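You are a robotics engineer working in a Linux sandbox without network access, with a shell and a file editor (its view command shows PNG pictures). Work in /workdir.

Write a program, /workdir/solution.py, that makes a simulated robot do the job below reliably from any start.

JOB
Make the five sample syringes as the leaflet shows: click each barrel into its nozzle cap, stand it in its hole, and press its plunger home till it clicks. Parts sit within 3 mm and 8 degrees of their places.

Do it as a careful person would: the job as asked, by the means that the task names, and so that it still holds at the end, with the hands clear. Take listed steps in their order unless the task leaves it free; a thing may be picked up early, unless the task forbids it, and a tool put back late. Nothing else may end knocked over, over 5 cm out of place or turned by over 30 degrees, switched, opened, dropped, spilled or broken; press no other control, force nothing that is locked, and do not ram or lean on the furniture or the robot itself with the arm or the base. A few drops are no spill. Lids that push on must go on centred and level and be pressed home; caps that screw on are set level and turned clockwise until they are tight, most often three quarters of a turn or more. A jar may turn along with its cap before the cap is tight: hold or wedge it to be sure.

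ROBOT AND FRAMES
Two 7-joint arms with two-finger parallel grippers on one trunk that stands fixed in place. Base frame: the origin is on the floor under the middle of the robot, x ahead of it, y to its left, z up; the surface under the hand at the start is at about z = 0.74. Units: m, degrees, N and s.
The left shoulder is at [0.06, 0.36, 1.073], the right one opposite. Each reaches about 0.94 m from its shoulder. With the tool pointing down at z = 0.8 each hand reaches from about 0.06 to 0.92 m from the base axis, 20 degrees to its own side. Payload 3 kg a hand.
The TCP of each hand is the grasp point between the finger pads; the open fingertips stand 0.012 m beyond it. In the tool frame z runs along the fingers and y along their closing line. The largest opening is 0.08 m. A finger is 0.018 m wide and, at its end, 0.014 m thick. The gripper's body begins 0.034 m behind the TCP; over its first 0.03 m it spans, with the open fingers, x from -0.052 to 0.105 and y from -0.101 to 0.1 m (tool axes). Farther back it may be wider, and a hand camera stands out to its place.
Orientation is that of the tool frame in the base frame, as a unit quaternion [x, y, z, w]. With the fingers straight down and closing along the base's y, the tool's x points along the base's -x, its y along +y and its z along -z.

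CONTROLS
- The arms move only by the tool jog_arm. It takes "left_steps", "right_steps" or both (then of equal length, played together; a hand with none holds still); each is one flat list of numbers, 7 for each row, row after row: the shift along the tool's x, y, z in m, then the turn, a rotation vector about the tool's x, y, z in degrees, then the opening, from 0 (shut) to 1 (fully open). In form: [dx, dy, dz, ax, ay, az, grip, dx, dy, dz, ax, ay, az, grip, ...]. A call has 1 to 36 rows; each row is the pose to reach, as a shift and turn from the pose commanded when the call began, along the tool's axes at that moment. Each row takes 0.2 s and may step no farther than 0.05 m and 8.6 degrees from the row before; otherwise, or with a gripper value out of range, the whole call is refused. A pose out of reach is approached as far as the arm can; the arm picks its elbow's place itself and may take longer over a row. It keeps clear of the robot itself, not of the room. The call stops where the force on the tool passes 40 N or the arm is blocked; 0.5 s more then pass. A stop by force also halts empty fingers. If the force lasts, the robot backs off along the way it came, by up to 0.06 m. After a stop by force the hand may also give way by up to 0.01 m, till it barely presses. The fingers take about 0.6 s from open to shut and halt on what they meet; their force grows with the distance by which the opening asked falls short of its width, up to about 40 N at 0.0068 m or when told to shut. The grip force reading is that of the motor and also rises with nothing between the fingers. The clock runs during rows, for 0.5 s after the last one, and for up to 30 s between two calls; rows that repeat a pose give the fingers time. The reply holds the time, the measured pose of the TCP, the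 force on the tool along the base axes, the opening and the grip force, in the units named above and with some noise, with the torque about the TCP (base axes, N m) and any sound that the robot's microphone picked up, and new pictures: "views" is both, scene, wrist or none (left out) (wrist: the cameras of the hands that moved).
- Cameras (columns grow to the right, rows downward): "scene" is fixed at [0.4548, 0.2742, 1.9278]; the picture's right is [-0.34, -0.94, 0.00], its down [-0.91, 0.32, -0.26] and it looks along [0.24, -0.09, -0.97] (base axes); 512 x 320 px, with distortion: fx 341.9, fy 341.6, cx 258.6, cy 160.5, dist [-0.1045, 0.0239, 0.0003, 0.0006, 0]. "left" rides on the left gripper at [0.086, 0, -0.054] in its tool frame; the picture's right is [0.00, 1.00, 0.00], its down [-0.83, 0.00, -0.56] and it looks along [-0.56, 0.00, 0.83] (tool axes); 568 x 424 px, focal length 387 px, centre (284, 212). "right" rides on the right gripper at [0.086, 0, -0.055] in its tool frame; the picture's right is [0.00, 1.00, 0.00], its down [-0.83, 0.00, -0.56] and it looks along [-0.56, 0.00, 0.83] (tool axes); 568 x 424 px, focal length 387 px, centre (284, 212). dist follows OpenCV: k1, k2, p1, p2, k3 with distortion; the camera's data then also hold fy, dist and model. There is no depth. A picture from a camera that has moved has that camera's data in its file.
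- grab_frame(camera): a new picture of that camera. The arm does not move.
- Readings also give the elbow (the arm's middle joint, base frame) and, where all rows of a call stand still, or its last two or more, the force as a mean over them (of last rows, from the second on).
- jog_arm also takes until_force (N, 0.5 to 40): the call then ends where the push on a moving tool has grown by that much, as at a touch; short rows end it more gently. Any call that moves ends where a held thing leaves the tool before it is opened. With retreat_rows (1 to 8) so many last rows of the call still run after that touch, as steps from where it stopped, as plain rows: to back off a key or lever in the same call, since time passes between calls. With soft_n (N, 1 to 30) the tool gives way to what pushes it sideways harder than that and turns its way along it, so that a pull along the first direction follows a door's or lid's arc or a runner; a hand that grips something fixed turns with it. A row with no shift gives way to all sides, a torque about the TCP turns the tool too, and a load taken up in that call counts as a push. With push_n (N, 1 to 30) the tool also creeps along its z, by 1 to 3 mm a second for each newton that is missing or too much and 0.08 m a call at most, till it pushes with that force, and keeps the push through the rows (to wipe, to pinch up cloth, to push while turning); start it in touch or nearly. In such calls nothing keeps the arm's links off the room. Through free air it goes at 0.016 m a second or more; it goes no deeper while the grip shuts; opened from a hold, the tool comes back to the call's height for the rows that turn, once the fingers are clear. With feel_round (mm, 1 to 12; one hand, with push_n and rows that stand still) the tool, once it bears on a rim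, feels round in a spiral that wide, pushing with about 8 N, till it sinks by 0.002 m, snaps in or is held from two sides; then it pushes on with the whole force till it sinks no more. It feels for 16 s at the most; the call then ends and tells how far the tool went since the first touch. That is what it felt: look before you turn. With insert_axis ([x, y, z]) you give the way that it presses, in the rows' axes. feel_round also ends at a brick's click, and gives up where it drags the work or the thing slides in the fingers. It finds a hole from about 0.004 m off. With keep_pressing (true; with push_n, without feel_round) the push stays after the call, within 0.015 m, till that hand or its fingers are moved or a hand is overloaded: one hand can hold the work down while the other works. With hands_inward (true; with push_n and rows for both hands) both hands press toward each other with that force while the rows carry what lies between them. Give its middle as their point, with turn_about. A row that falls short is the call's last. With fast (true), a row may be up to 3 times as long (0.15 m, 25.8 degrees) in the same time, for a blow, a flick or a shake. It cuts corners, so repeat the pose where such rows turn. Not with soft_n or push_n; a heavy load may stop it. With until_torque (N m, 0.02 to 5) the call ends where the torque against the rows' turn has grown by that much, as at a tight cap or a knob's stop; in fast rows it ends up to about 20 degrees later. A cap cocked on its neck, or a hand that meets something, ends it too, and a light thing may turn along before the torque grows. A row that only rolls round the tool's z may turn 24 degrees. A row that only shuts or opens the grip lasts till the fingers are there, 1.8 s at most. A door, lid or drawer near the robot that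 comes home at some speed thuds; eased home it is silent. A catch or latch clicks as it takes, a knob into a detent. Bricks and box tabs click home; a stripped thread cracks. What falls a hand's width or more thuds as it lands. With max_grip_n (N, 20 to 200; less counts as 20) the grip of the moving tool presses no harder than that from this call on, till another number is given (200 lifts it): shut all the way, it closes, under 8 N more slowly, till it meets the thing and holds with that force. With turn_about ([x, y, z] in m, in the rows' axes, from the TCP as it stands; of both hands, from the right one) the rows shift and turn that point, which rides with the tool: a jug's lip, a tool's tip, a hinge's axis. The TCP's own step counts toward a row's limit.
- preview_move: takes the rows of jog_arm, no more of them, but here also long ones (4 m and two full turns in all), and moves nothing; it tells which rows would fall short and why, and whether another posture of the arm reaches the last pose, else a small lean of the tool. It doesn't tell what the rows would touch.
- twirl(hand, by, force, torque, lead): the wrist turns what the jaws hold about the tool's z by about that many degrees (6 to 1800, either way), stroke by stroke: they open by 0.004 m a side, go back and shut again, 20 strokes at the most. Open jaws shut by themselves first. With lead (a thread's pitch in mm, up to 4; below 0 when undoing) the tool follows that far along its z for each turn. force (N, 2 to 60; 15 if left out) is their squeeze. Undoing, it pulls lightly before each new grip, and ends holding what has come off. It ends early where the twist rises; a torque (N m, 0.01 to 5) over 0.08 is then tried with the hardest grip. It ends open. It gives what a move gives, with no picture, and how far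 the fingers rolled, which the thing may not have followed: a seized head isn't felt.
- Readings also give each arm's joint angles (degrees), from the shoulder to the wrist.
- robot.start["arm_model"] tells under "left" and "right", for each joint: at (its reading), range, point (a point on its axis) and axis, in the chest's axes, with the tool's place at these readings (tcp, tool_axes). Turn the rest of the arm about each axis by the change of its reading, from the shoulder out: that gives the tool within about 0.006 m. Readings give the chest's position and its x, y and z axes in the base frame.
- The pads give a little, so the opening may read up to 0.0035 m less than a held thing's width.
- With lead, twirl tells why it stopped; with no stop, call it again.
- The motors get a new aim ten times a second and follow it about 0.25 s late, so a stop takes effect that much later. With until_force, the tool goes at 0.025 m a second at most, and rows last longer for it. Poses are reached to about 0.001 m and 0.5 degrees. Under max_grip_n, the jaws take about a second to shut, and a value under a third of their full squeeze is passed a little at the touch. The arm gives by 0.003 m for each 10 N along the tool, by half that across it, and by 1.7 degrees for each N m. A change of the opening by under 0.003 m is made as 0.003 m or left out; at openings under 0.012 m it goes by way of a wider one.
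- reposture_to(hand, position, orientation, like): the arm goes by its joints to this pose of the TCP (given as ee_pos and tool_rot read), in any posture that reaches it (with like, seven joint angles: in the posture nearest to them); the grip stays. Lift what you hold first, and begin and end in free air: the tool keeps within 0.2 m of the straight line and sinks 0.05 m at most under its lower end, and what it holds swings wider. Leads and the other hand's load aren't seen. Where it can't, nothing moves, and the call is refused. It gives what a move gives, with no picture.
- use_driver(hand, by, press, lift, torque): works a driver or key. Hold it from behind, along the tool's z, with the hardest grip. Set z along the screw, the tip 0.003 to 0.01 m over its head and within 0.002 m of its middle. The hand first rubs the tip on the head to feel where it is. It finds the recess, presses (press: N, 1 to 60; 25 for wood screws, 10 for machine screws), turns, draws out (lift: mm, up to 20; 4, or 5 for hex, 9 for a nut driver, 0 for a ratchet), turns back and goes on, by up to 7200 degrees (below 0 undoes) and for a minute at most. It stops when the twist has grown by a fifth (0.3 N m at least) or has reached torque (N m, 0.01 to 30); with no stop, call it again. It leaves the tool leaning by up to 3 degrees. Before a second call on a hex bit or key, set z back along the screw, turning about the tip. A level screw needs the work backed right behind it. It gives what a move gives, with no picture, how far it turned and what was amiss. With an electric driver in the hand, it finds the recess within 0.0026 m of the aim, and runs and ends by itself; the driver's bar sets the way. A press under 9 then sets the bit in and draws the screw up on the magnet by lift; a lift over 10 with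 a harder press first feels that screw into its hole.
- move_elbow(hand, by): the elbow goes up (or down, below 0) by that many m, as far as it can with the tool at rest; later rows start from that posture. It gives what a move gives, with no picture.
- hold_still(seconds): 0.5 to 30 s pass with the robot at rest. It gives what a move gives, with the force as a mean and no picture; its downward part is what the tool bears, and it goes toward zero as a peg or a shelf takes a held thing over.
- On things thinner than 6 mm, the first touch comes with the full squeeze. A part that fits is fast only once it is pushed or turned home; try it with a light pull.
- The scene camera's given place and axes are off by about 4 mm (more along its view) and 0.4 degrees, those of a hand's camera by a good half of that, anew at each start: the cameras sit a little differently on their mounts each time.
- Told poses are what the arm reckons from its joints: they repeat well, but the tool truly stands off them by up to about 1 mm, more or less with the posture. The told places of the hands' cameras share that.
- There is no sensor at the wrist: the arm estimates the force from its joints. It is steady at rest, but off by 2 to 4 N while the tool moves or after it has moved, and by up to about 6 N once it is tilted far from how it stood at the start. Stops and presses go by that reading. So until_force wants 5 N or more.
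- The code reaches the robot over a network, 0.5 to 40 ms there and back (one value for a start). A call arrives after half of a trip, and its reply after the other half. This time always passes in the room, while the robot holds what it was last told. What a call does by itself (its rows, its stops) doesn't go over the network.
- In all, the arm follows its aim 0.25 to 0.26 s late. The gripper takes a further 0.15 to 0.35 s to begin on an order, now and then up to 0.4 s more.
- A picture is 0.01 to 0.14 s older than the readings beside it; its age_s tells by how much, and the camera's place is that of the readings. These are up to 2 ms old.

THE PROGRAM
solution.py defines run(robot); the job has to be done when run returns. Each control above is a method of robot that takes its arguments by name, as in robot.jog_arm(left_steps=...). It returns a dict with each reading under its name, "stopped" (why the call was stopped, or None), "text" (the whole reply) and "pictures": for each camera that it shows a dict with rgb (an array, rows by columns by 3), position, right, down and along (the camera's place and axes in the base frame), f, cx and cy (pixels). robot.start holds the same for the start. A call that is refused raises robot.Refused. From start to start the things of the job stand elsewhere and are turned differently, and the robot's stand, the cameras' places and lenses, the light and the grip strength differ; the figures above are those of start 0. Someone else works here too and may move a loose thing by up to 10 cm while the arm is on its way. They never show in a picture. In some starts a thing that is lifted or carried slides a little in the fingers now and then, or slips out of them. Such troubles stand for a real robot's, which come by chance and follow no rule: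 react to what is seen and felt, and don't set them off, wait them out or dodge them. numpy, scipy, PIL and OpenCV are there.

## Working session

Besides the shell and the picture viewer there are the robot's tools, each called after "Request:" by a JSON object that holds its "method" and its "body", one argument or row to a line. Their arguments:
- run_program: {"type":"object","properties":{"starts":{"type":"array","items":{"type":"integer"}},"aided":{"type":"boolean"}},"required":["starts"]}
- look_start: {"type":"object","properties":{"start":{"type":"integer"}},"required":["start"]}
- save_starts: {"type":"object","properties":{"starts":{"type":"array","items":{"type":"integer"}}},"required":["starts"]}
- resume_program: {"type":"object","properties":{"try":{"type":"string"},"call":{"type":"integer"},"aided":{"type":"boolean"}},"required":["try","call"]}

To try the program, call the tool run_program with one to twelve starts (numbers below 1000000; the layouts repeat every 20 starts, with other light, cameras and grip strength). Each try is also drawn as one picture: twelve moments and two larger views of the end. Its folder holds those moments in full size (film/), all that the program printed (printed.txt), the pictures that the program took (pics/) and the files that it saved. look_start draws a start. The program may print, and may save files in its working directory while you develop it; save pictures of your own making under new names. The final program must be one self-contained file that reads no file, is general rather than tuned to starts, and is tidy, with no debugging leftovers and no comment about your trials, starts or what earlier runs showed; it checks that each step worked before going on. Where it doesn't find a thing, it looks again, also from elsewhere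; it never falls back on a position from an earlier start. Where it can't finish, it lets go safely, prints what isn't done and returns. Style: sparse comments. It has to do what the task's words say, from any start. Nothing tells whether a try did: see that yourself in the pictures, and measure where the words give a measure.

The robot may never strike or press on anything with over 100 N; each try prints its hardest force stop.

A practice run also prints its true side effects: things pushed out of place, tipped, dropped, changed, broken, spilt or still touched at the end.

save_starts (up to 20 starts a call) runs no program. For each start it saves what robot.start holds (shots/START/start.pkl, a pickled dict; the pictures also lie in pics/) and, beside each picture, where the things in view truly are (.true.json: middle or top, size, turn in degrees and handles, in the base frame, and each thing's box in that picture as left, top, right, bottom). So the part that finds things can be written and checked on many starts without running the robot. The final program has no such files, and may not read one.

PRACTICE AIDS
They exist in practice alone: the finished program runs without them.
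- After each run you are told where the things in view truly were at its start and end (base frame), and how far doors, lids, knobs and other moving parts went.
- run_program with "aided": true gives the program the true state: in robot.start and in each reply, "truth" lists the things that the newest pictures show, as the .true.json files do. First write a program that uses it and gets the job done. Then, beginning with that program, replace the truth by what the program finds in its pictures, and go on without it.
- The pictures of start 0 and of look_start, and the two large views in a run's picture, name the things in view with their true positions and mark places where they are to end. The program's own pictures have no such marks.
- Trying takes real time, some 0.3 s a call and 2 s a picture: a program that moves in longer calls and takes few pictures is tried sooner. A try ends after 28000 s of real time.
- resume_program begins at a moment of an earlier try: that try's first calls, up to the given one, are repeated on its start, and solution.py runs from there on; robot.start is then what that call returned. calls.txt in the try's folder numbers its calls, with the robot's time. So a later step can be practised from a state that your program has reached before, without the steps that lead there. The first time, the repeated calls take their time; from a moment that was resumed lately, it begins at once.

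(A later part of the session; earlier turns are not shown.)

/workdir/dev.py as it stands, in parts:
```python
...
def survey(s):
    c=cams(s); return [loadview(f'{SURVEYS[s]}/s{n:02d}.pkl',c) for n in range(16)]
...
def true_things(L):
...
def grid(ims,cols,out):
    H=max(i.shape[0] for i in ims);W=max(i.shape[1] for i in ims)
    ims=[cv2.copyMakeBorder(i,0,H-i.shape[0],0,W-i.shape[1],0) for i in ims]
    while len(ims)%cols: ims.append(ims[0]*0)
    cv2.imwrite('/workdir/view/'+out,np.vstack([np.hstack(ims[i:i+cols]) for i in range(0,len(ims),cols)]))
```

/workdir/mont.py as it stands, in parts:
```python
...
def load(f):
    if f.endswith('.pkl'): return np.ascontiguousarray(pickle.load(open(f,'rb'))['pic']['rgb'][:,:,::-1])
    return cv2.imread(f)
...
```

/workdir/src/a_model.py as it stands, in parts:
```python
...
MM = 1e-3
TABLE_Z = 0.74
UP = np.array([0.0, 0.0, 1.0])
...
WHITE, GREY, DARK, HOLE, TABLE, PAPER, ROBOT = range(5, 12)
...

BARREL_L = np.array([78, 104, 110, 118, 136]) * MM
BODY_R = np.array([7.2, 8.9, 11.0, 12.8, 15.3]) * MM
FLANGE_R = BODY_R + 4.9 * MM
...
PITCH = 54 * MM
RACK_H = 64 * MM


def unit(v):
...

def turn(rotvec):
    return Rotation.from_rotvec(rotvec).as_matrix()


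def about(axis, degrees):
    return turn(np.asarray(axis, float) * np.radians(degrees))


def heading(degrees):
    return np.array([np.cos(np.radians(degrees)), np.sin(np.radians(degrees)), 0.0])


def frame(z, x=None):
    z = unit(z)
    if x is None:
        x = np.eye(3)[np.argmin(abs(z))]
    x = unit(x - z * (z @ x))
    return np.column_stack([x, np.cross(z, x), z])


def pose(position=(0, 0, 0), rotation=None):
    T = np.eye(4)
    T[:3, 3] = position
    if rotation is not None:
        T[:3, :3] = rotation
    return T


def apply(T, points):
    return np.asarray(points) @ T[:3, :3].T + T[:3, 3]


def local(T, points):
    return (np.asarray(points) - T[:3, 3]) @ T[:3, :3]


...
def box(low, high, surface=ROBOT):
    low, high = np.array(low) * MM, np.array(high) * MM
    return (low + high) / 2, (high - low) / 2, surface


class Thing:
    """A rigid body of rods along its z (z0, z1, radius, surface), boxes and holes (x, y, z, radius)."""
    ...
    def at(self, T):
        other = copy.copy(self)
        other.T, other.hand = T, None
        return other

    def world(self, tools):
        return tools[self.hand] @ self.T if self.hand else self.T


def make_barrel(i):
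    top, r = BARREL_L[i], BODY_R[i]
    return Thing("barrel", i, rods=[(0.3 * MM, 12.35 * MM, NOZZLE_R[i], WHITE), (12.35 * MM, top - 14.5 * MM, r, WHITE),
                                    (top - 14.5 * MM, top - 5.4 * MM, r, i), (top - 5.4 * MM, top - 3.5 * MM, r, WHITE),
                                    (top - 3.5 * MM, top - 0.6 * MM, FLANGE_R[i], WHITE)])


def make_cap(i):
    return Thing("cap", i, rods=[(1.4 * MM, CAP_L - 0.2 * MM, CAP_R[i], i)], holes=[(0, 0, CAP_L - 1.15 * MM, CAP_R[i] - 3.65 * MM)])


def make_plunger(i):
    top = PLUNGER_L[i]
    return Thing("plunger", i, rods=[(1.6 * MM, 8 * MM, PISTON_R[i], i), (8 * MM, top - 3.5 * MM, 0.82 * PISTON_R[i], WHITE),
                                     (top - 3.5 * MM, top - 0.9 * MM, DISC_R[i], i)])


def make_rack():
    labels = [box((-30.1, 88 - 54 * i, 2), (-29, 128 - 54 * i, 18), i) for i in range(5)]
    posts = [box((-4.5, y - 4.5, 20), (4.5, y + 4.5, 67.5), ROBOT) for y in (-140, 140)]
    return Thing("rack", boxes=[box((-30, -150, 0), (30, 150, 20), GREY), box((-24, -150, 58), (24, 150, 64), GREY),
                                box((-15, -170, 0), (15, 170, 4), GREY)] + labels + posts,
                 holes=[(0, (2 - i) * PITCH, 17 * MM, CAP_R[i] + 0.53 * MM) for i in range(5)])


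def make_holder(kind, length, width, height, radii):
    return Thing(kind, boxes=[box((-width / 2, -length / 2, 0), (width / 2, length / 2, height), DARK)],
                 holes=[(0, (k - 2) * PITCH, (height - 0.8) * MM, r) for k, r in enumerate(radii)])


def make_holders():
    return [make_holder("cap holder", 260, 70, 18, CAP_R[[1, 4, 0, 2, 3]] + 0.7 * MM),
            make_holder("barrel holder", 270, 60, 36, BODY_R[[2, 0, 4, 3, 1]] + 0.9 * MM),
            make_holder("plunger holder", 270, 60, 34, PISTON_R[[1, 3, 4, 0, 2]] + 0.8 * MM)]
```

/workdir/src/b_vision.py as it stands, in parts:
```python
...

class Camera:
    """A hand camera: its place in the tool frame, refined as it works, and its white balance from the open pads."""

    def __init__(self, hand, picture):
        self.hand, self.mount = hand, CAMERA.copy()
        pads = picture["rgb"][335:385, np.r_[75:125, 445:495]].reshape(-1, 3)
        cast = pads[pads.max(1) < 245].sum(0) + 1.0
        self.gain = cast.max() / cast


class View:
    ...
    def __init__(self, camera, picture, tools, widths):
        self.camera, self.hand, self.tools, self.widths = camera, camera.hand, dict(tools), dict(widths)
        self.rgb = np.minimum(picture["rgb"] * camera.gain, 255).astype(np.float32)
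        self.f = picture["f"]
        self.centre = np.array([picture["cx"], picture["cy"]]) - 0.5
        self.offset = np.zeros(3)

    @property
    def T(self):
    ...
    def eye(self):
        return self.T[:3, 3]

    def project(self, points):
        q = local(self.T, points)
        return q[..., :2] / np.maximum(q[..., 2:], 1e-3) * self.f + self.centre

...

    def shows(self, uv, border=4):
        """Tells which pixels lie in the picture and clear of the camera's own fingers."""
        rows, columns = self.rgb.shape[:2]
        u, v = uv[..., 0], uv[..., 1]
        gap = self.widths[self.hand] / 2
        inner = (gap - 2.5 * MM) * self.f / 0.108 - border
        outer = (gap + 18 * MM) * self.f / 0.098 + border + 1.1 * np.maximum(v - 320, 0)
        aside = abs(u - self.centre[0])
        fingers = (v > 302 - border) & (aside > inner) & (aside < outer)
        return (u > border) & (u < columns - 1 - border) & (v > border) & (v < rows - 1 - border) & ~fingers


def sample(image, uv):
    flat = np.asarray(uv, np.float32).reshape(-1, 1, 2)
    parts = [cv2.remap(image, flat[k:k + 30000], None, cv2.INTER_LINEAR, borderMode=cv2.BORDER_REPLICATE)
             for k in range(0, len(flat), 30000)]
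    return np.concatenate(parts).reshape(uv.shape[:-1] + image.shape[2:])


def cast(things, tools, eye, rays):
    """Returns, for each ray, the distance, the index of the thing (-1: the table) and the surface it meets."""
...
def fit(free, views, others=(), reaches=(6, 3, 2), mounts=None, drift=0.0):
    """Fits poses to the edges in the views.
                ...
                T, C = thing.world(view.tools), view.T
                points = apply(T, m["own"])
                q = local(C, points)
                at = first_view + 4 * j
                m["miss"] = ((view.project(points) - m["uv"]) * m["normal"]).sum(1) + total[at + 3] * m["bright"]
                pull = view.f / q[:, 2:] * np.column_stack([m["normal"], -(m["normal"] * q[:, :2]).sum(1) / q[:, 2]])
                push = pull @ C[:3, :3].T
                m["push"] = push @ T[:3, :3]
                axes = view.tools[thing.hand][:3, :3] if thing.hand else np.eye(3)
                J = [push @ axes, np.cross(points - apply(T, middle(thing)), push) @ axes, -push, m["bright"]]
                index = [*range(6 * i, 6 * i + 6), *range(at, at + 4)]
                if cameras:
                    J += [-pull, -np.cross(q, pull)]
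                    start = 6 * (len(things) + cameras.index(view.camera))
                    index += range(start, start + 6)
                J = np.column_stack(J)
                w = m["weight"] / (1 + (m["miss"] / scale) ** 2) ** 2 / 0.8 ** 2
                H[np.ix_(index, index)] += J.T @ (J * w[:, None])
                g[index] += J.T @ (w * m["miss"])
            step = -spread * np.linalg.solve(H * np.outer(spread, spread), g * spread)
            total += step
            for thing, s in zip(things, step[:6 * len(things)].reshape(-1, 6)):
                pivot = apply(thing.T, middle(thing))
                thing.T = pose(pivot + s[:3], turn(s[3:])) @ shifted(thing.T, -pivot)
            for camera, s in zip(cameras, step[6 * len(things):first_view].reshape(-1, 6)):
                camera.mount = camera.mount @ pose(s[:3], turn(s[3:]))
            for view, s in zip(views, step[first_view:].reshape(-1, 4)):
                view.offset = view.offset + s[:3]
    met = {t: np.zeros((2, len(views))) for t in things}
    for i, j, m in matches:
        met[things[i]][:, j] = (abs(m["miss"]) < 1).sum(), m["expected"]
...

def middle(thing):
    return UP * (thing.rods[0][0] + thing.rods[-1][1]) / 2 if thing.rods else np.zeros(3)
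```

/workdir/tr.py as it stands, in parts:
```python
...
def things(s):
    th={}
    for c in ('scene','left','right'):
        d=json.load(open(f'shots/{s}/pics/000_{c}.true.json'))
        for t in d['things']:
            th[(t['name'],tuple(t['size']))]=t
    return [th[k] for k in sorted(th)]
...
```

View /workdir/view/m.png

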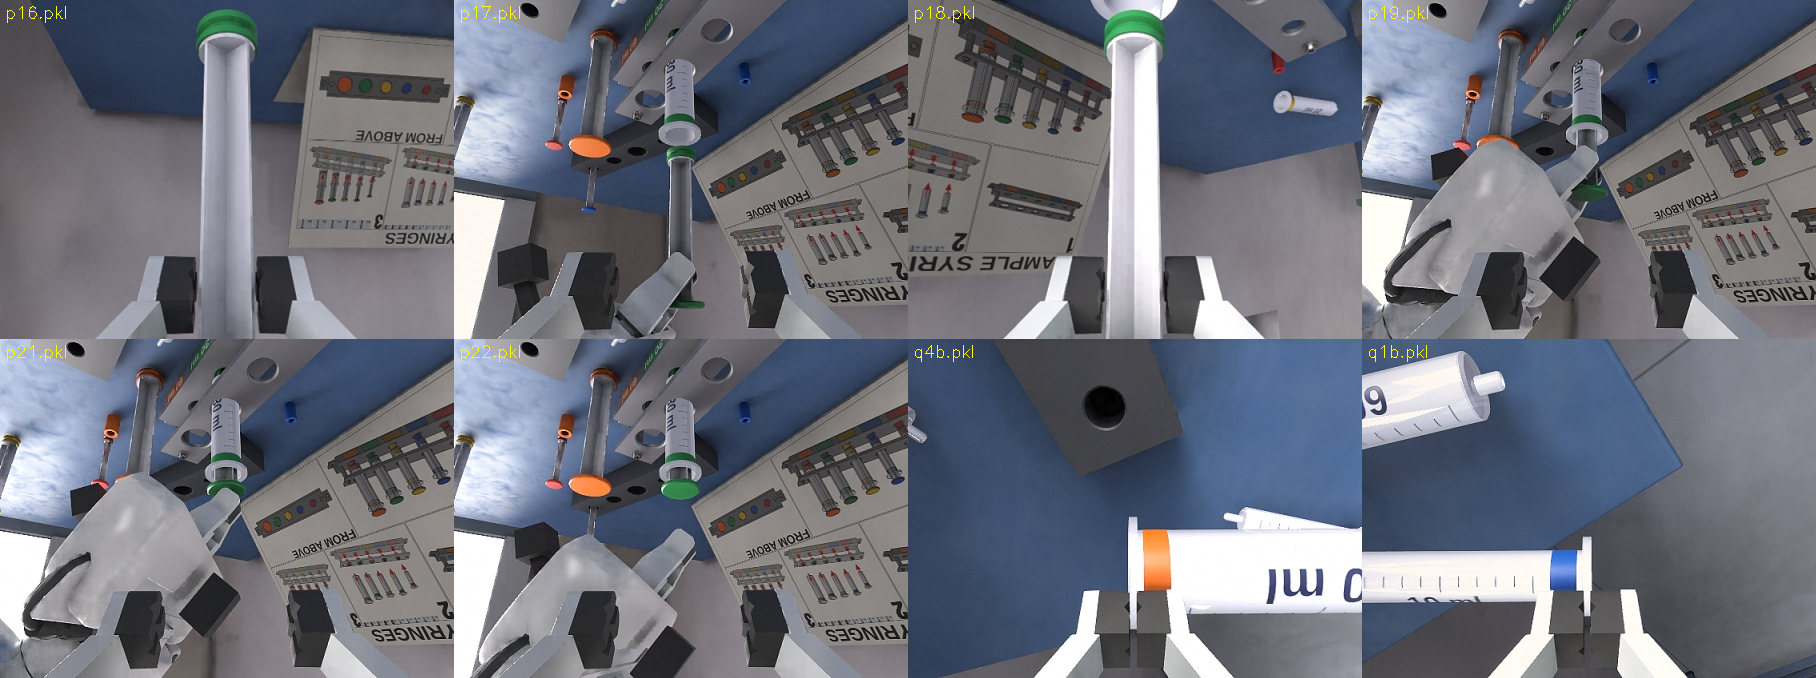

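```bash
cd /workdir
python - <<'E'
s=open('src/a_model.py').read()
s=s.replace('''        return tools[self.hand] @ self.T if self.hand else self.T
''','''        return tools[self.hand] @ self.T if self.hand else self.T

    @property
    def top(self):
        return max(z1 for _, z1, _, _ in self.rods)

    @property
    def foot(self):
        return min(z0 for z0, _, _, _ in self.rods)

    @property
    def middle(self):
        return UP * (self.foot + self.top) / 2 if self.rods else self.boxes[0][0]

    @property
    def place(self):
        return apply(self.T, self.middle)

    def below(self, rise):
        """How far the rods reach below the origin when the axis has that upward part."""
        flat = np.sqrt(np.maximum(1 - rise ** 2, 0))
        return np.max([r * flat - z * rise for z0, z1, r, _ in self.rods for z in (z0, z1)], 0)

    def skin(self, step):
        points = []
        for z0, z1, r, _ in self.rods:
            rings = [(z, r) for z in spaced(z0, z1, step)] + [(z, q) for z in (z0, z1) for q in np.arange(0, r, step)]
            points += [UP * z + q * heading(a) for z, q in rings for a in spaced(0, 360, 57 * step / max(q, 1e-4))[1:]]
        for centre, half, _ in self.boxes:
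            cells = np.stack(np.meshgrid(*[spaced(-h, h, step) for h in half]), -1).reshape(-1, 3)
            points += list(centre + cells[(abs(cells) > half - 1e-6).any(1)])
        return np.array(points)

    def distance(self, points):
        """The distance of points from the thing, below zero inside it."""
        p = local(self.T, points)
        across = np.hypot(p[..., 0], p[..., 1])
        gaps = [np.stack([across - r, abs(p[..., 2] - (z0 + z1) / 2) - (z1 - z0) / 2], -1) for z0, z1, r, _ in self.rods]
        gaps += [abs(p - centre) - half for centre, half, _ in self.boxes]
        return np.min([np.linalg.norm(np.maximum(g, 0), axis=-1) + np.minimum(g.max(-1), 0) for g in gaps], 0)
''')
s=s.replace('def turn(rotvec)','''def spaced(low, high, step):
    return np.linspace(low, high, int(np.ceil((high - low) / step)) + 1)


def turn(rotvec)''')
s+='''

def make_leaflet():
    """The front sheet of the leaflet's stand, which leans back by LEAFLET_LEAN."""
    return Thing("leaflet", boxes=[box((0, -210, 0), (2, 210, 281), PAPER)])
'''
s=s.replace("RACK_H = 64 * MM\n","RACK_H = 64 * MM\nLEAFLET_LEAN = 20\n")
open('src/a_model.py','w').write(s)
s=open('src/b_vision.py').read()
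s=s[:s.index('\n\ndef middle(thing)')]
s=s.replace("np.cross(points - apply(T, middle(thing)), push) @ axes","np.cross(points - pivot, push) @ axes")
s=s.replace("                axes = view.tools[thing.hand][:3, :3] if thing.hand else np.eye(3)\n","                carrier = view.tools[thing.hand] if thing.hand else pose(thing.place)\n                axes, pivot = carrier[:3, :3], carrier[:3, 3]\n")
s=s.replace("pivot = apply(thing.T, middle(thing))","pivot = np.zeros(3) if thing.hand else thing.place")
s=s.replace("        self.offset = np.zeros(3)\n","        self.offset = np.zeros(3)\n        self.surfaces = classify(self.rgb)\n")
s=s.replace('''class Camera:''','''def classify(rgb):
    """Labels each pixel as a size colour, TABLE, WHITE or DARK, judged against the table around it."""
    h, s, v = cv2.split(cv2.cvtColor(cv2.GaussianBlur(rgb, (0, 0), 0.7) / 255, cv2.COLOR_RGB2HSV))
    table = (abs(h - 216) < 10) & (s > 0.3) & (s < 0.54)
    sums = cv2.resize(np.dstack([s * table, v * table, table]), None, fx=0.125, fy=0.125, interpolation=cv2.INTER_AREA)
    sums = cv2.GaussianBlur(sums, (0, 0), 5) + 0.02 * sums.mean((0, 1)) + 1e-4 * np.array([0.42, 0.5, 1])
    table_s, table_v = cv2.split(cv2.resize(sums[..., :2] / sums[..., 2:], h.shape[::-1]))
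    labels = np.where(v > 0.83 * table_v, WHITE, DARK).astype(np.uint8)
    lit = v > 0.25 * table_v
    labels[lit & (abs(h - 218) < 14) & (s > 0.27)] = TABLE
    vivid = (s > table_s + 0.13) | ((s > table_s + 0.03) & (s * v > 1.55 * table_s * table_v))
    for size, (hue, spread, strong) in enumerate(((356, 14, s > 0.38), (223, 12, vivid), (53, 15, s > 0.3),
                                                  (145, 30, s > 0.3), (24, 14, s > 0.35))):
        labels[lit & (abs((h - hue + 180) % 360 - 180) < spread) & strong] = size
    return labels


class Camera:''')
s=s.replace('''    def shows(self''','''    def surface_at(self, uv):
        u, v = np.moveaxis(np.clip(np.rint(uv), 0, np.array(self.surfaces.shape[::-1]) - 1).astype(int), -1, 0)
        return self.surfaces[v, u]

    def shows(self''')
open('src/b_vision.py','w').write(s)
E
cat > src/b_wfind.py <<'E'


def presence(thing, views, others):
    """For the thing's coloured and its plain parts: the pixels that speak for it, and those that could."""
    counts = np.zeros((2, 2))
    others = [o for o in others if o is not thing]
    skin = thing.skin(0.02)
    for view in views:
        uv = view.project(apply(thing.world(view.tools), skin))
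        if not view.shows(uv).any():
            continue
        low, high = np.maximum(uv.min(0) - 5, 0), np.minimum(uv.max(0) + 5, view.surfaces.shape[::-1])
        step = max(1, np.sqrt(np.prod(high - low) / 2000))
        uv = np.stack(np.meshgrid(*[np.arange(a, b, step) for a, b in zip(low, high)]), -1).reshape(-1, 2)
        depth, owner, own = cast([thing], view.tools, view.eye, view.rays(uv))
        uv, depth, own = (x[(owner == 0) & view.shows(uv)] for x in (uv, depth, LABELS[own]))
        behind, _, other = cast(others, view.tools, view.eye, view.rays(uv))
        seen, other = view.surface_at(uv), LABELS[other]
        telling = (depth < behind) & (own != other)
        agrees = (seen == own) | (np.isin(seen, (WHITE, DARK)) & (own >= WHITE) & (seen != other))
        for k, part in enumerate((own < WHITE, own >= WHITE)):
            counts[:, k] += step ** 2 * np.array([(telling & part & agrees).sum(), (telling & part).sum()])
    return counts


def share(hits, total, doubt, guess=0.0):
    return (hits + guess * doubt) / (total + doubt)


def overhead(views, height, masks):
    """Averages picture masks on a level plane: a grid of CELL from CORNER, 0.5 where no view shows it."""
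    cells = np.dstack([np.indices((190, 430)).transpose(1, 2, 0) * CELL + CORNER, np.full((190, 430), TABLE_Z + height)])
    total, count = 0.5e-3, 1e-3
    for view in views:
        uv = view.project(cells)
        shown = view.shows(uv)[..., None]
        layers = cv2.blur(np.dstack(masks(view)).astype(np.float32), (3, 3))
        total, count = total + np.atleast_3d(sample(layers, uv)) * shown, count + shown
    return (total / count).astype(np.float32)


def fixture_masks(view):
    value = cv2.blur(view.rgb.max(-1), (3, 3))
    holes = value < 0.55 * cv2.morphologyEx(value, cv2.MORPH_CLOSE, np.ones((45, 45)))
    return view.surfaces != TABLE, view.surfaces == DARK, holes & (view.surfaces == DARK)


def fixture_template(thing, yaw):
    """Weights for the layers of fixture_masks around a fixture that is turned by `yaw`."""
    x, y = np.moveaxis((np.indices((131, 131)).transpose(1, 2, 0) - 65) * CELL @ about(UP, yaw)[:2, :2], -1, 0)

    def block(half_x, half_y, shift=0.0):
        return np.clip(np.minimum(half_x - abs(x - shift), half_y - abs(y)) / CELL + 0.5, 0, 1)

    def mean(mask):
        return mask / mask.sum()

    if thing.kind == "leaflet":
        sheet = block(0.035, 0.21, 0.035)
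        edge = mean(block(0.006, 0.21, 0.006)) - mean(block(0.006, 0.21, -0.006))
        ends = mean(block(0.012, 0.25, 0.012) - block(0.012, 0.22, 0.012))
        return [mean(sheet) + edge - 0.5 * ends, 0 * x, 0 * x]
    half = thing.boxes[1 if thing.kind == "rack" else 0][1]
    face = block(half[0], half[1])
    rim = mean(block(half[0] + 0.016, half[1] + 0.016) - face)
    if thing.kind == "rack":
        return [1.5 * mean(face) - 1.5 * rim, -0.7 * mean(face), -mean(face)]
    holes = sum(np.clip((r - np.hypot(x - hx, y - hy)) / CELL + 0.5, 0, 1) for hx, hy, _, r in thing.holes)
    return [0.5 * mean(face) - 0.5 * rim, 0.3 * mean(face), (2 * holes - face) / holes.sum()]


def find_fixture(thing, views, others):
    """Finds the rack, a holder or the leaflet by its look from above; returns the pose or None."""
    height = {"leaflet": 0, "rack": RACK_H}.get(thing.kind, 2 * thing.boxes[0][1][2])
    layers = overhead(views, height, fixture_masks)
    lean = about([0, 1, 0], LEAFLET_LEAN * (thing.kind == "leaflet"))
    guesses = []
    for yaw in np.arange(-180, 180, 4) if "holder" in thing.kind else np.arange(-45, 46, 3):
        score = sum(cv2.filter2D(layers[..., k], -1, w.astype(np.float32)) for k, w in enumerate(fixture_template(thing, yaw)))
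        for _ in range(2):
            i, j = np.unravel_index(score.argmax(), score.shape)
            T = pose([*(CORNER + CELL * np.array([i, j])), TABLE_Z], about(UP, yaw) @ lean)
            if all(o.distance(T[:3, 3] + 0.01 * UP) > 0 for o in others if o.boxes):
                guesses.append((score[i, j], T))
            score[max(i - 10, 0):i + 10, max(j - 25, 0):j + 25] = -9
    results = []
    for T in distinct(guesses, np.array([[0, 0.13, 0], [0, -0.13, 0]]), 0.03, 3):
        trial = thing.at(T)
        met = fit({trial: [0.006, 0.006, 0, 0, 0, 0.05]}, views, others, (9, 5, 3, 2), drift=0.002)[trial]
        results.append((share(*met.sum(1), 40), trial.T))
    quality, T = max(results, key=lambda r: r[0], default=(0, None))
    find_fixture.q = sorted([r[0] for r in results])[::-1]
    return T if quality > 0.4 else None


def distinct(guesses, marks, apart, count):
    """The best poses among (score, pose) pairs that put the marks in different places."""
    chosen = []
    for _, T in sorted(guesses, key=lambda g: -g[0]):
        if len(chosen) < count and all(abs(apply(T, marks) - apply(C, marks)).max() > apart for C in chosen):
            chosen.append(T)
    return chosen


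def colour_spots(size, views, others):
    """Points at which rays through patches of a size's colour meet, apart from those on known things."""
    eyes, rays = [], []
    for view in views:
        _, _, stats, centres = cv2.connectedComponentsWithStats((view.surfaces == size).astype(np.uint8))
        found = view.rays(centres[1:][(stats[1:, 4] >= 7) & view.shows(centres[1:])])
        rays += list(found)
        eyes += [view.eye] * len(found)
    if len(rays) < 2:
        return []
    eyes, rays = np.array(eyes), np.array(rays)
    a, b = np.triu_indices(len(rays), 1)
    base, normal = eyes[b] - eyes[a], np.cross(rays[a], rays[b])
    sine2 = np.maximum((normal ** 2).sum(1), 1e-9)
    ends = [eyes[k] + rays[k] * ((np.cross(base, rays[m]) * normal).sum(1) / sine2)[:, None] for k, m in ((a, b), (b, a))]
    points = (ends[0] + ends[1]) / 2
    keep = ((np.linalg.norm(ends[0] - ends[1], axis=1) < 0.011) & (sine2 > 0.015) & (np.linalg.norm(base, axis=1) > 0.02)
            & (points[:, 2] > TABLE_Z - 0.01) & (points[:, 2] < TABLE_Z + 0.2))
    for other in others:
        keep &= other.distance(points) > (0.02 if other.kind == "leaflet" else 0.003 if other.size == size else -0.004)
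    points, spots = points[keep], []
    while len(points) and len(spots) < 25:
        near = np.linalg.norm(points[:, None] - points, axis=2) < 0.011
        group = near[near.sum(1).argmax()]
        spots.append(np.median(points[group], 0))
        points = points[~group]
    return spots


def resting_rise(part):
    """The upward part of the axis of a part that lies on the table."""
    rises = np.linspace(-0.15, 0.15, 301)
    return rises[np.argmin(part.below(rises) + rises * part.middle[2])]


def part_guesses(part, spot, views, others):
    """Scored poses that put the part's topmost coloured piece on the spot: upright, lying or leaning."""
    mark = max((z0 + z1) / 2 for z0, z1, _, s in part.rods if s == part.size)
    rest = resting_rise(part)
    slants = [(rest, 30)] if part.kind == "cap" else [(rest, 4)] + [(r, 6) for r in np.sin(np.radians(np.arange(-36, 85, 6)))]
    axes = np.array([UP, -UP] + [heading(a) * np.sqrt(1 - r * r) + r * UP for r, step in slants for a in range(0, 360, step)])
    origins = spot - mark * axes
    air = origins[:, 2] - part.below(axes[:, 2]) - TABLE_Z
    settled = ((abs(axes[:, 2]) == 1) | (axes[:, 2] == rest)) & (abs(air) < 0.012)
    probes = origins[:, None] + axes[:, None] * np.linspace(part.foot + 0.002, part.top - 0.002, 10)[:, None]
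    worth = np.full(ROBOT + 1, 0.4)
    worth[[TABLE, WHITE, part.size]] = 0, 0.3 if part.kind == "cap" else 0.9, 1
    total, count = np.zeros(probes.shape[:2]), np.zeros(probes.shape[:2])
    for view in views:
        if view.shows(view.project(spot), -100):
            uv = view.project(probes)
            shown = view.shows(uv)
            total, count = total + worth[view.surface_at(uv)] * shown, count + shown
    score = share(total, count, 0.3, 0.5).mean(1) + 0.1 * settled + 0.05 * (axes[:, 2] == 1)
    possible = settled | ((air > -0.008) & (air < 0.07))
    for other in others:
        if other.distance(spot) < 0.15:
            possible &= other.distance(probes[:, 3:]).min(1) > -0.003
    origins[:, 2] -= air * settled
    best = [k for k in np.argsort(-score) if possible[k]]
    return [(score[k], pose(origins[k], frame(axes[k]))) for k in best[:12]]


def find_part(part, views, others):
    """Finds a barrel, cap or plunger from its colour; returns the pose or None."""
    results = []
    ends = UP * np.array([[part.foot], [part.top]])
    groups = [part_guesses(part, spot, views, others) for spot in colour_spots(part.size, views, others)]
    for guesses in sorted(filter(None, groups), key=lambda g: -g[0][0])[:8]:
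        for T in distinct([g for g in guesses if g[0] > 0.5], ends, 0.005 if part.kind == "cap" else 0.012, 5):
            trial = part.at(T)
            near = [v for v in views if v.shows(v.project(apply(T, ends))).any()]
            around = [o for o in others if o.distance(trial.place) < 0.15]
            if share(*presence(trial, near, around), 10, 0.3)[0] < 0.12:
                continue
            met = fit({trial: [0.004] * 3 + [0.08] * 3}, near, around, (7, 4, 2, 2), drift=0.0004)[trial]
            colour, plain = share(*presence(trial, near, around), 20, np.array([0.3, 1]))
            results.append((colour * plain * share(*met.sum(1), 6), trial.T))
        if results and max(r[0] for r in results) > 0.5:
            break
    quality, T = max(results, key=lambda r: r[0], default=(0, None))
    find_part.q = [quality] + sorted([r[0] for r in results if abs(r[1] - T)[:3, 2:].max() > 0.1])[::-1][:2]
    return T if quality > 0.25 else None
E
python - <<'E'
s=open('/workdir/src/a_model.py').read()
s=s.replace('''
BARREL_L =''','''LABELS = np.array([0, 1, 2, 3, 4, WHITE, WHITE, DARK, DARK, TABLE, WHITE, WHITE])
CORNER, CELL = np.array([0.42, -0.86]), 4 * MM

BARREL_L =''',1)
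open('/workdir/src/a_model.py','w').write(s)
E
cat > tfind.py <<'E'
from dev import *
import sys
np.set_printoptions(precision=2)
for s in map(int,sys.argv[1:]):
    t0=time.time(); V=survey(s)[:15 if s in(11,13,18) else 16]; TR=true_things([t for v in V for t in v.truth]); K=[]; o=[]
    for t in [make_rack()]+make_holders()+[make_leaflet()]:
        t.T=find_fixture(t,V,K); o.append(str(np.array(find_fixture.q[:2])))
        if t.T is not None: K.append(t)
    t1=time.time()
    fit({t:[.003,.003,0,0,0,.02] for t in K[:4]},V,K,(5,3,2),mounts=[.002]*3+[.005]*3,drift=.0003)
    for v in V: v.offset*=0
    met=fit({t:[.003,.003,0,0,0,.02] for t in K[:4]},V,K,(6,3,2),mounts=[.002]*3+[.005]*3,drift=.0003)
    t2=time.time(); Q={}
    for mk in(make_plunger,make_barrel,make_cap):
        for i in range(5):
            t=mk(i); t.T=find_part(t,V,K); Q[str(t)]=np.array(find_part.q)
            if t.T is not None: K.append(t)
            else: o.append(f'\n   MISSING {t} {Q[str(t)]}')
    for t in K:
        if str(t) in TR:
            r=TR[str(t)]; e=np.linalg.norm(t.place-r.place)*1e3; a=np.degrees(np.arccos(min(1,t.T[:3,2 if t.rods else 0]@r.T[:3,2 if t.rods else 0])))
            if e>2 or a>4 or Q.get(str(t),[1])[0]<.42: o.append(f'\n   {t} e {e:.1f} a {a:.0f} {Q.get(str(t))}')
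    print(s,'t %.0f %.0f %.0f'%(t1-t0,t2-t1,time.time()-t2),*o,flush=True)
    pickle.dump({str(t):t.T for t in K},open(f'view/found{s}.pkl','wb'))
E
export OMP_NUM_THREADS=1; python tfind.py 0 2 11 & python tfind.py 6 16 19; wait
```

```text
6 t 13 2 9 [0.74 0.34] [0.94 0.76] [0.95 0.75] [0.91 0.61] [0.61 0.4 ] 
   MISSING 60 ml cap [0.17 0.16 0.15]
0 t 12 2 12 [0.83 0.28] [0.91 0.72] [0.93 0.74] [0.87 0.61] [0.56 0.38] 
   MISSING 10 ml barrel [0] 
   MISSING 30 ml cap [0.11 0.11 0.09]
16 t 12 1 9 [0.77 0.06] [0.92 0.74] [0.96 0.75] [0.86 0.61] [0.6  0.14] 
   5 ml barrel e 1.5 a 13 [0.71] 
   10 ml barrel e 1.7 a 11 [0.59 0.06 0.04]
2 t 13 2 9 [0.8  0.01] [0.87 0.65] [0.95 0.79] [0.87 0.57] [0.62 0.12] 
   MISSING 30 ml cap [0.14 0.14 0.11] 
   30 ml barrel e 0.8 a 12 [0.78 0.01 0.01]
19 t 11 1 11 [0.8  0.07] [0.91 0.67] [0.93 0.89] [0.9  0.61] [0.63 0.41] 
   MISSING 5 ml barrel [0.04 0.04 0.02] 
   MISSING 30 ml cap [0.19 0.15 0.13]
11 t 12 2 9 [0.75 0.13] [0.93 0.71] [0.95 0.86] [0.89 0.65] [0.61 0.04] 
   10 ml barrel e 1.2 a 163 [0.63] 
   30 ml cap e 1.0 a 178 [0.81 0.77 0.21]
```

```bash
cd /workdir; cat >> dev.py <<'E'
def all_things(): return [make_rack()]+make_holders()+[make_leaflet()]+[mk(i) for mk in(make_plunger,make_barrel,make_cap) for i in range(5)]
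def found(s):
    F=pickle.load(open(f'/workdir/view/found{s}.pkl','rb')); return [t.at(F[str(t)]) for t in all_things() if str(t) in F]
PAL=np.array([(60,60,255),(255,120,50),(60,220,255),(80,220,80),(30,130,255),(255,255,255),(0,0,0),(60,60,60),(0,0,0),(110,70,40)],np.uint8)
def crops(V,p,R=40,S=3):
    o=[]
    for v in V:
        uv=v.project(p)
        if v.shows(uv,-20): o.append(cv2.resize(np.vstack([cv2.getRectSubPix(a,(2*R,2*R),tuple(uv.round()+.5)) for a in(v.rgb[...,::-1].astype(np.uint8),PAL[v.surfaces])]),None,fx=S,fy=S,interpolation=0))
    return o
E
cat > t1.py <<'E'
from dev import *
ims=[]
for s,n in((0,'30 ml cap'),(2,'30 ml cap'),(6,'60 ml cap'),(19,'30 ml cap'),(19,'5 ml barrel')):
    V=survey(s); t=true_things([t for v in V for t in v.truth])[n]; K=found(s)
    sp=colour_spots(t.size,V,K); d=[np.linalg.norm(p-t.place) for p in sp]; k=np.argmin(d); print(s,n,len(sp),k,d[k])
    G=[part_guesses(t,p,V,K) for p in sp]; print(G[k] and G[k][0][0],np.round(sorted([g[0][0] for g in G if g])[::-1],2))
    ims+=crops(V,t.place,30)[:4]
grid(ims,10,'m.png')
E
python t1.py
```

```text
0 30 ml cap 16 0 0.0014672117658708476
0.893549802544976 [0.89 0.72 0.7  0.66 0.57 0.53 0.5  0.47 0.46 0.44 0.43 0.37]
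2 30 ml cap 8 0 0.0010419346859666693
0.9401617250673856 [0.94 0.67 0.59 0.45 0.45 0.41 0.38]
6 60 ml cap 10 0 0.002282676090312317
1.0136363636363637 [1.01 0.68 0.64 0.59 0.57 0.56 0.35 0.34 0.31]
19 30 ml cap 15 1 0.001883324702086813
0.9337209302325582 [0.93 0.67 0.66 0.55 0.51 0.46 0.39 0.39 0.36 0.36 0.35 0.32]
19 5 ml barrel 19 15 0.06666931503396749
0.6486373165618449 [0.92 0.87 0.87 0.84 0.77 0.74 0.73 0.72 0.71 0.68 0.65 0.62 0.58 0.58 0.57 0.51]
```

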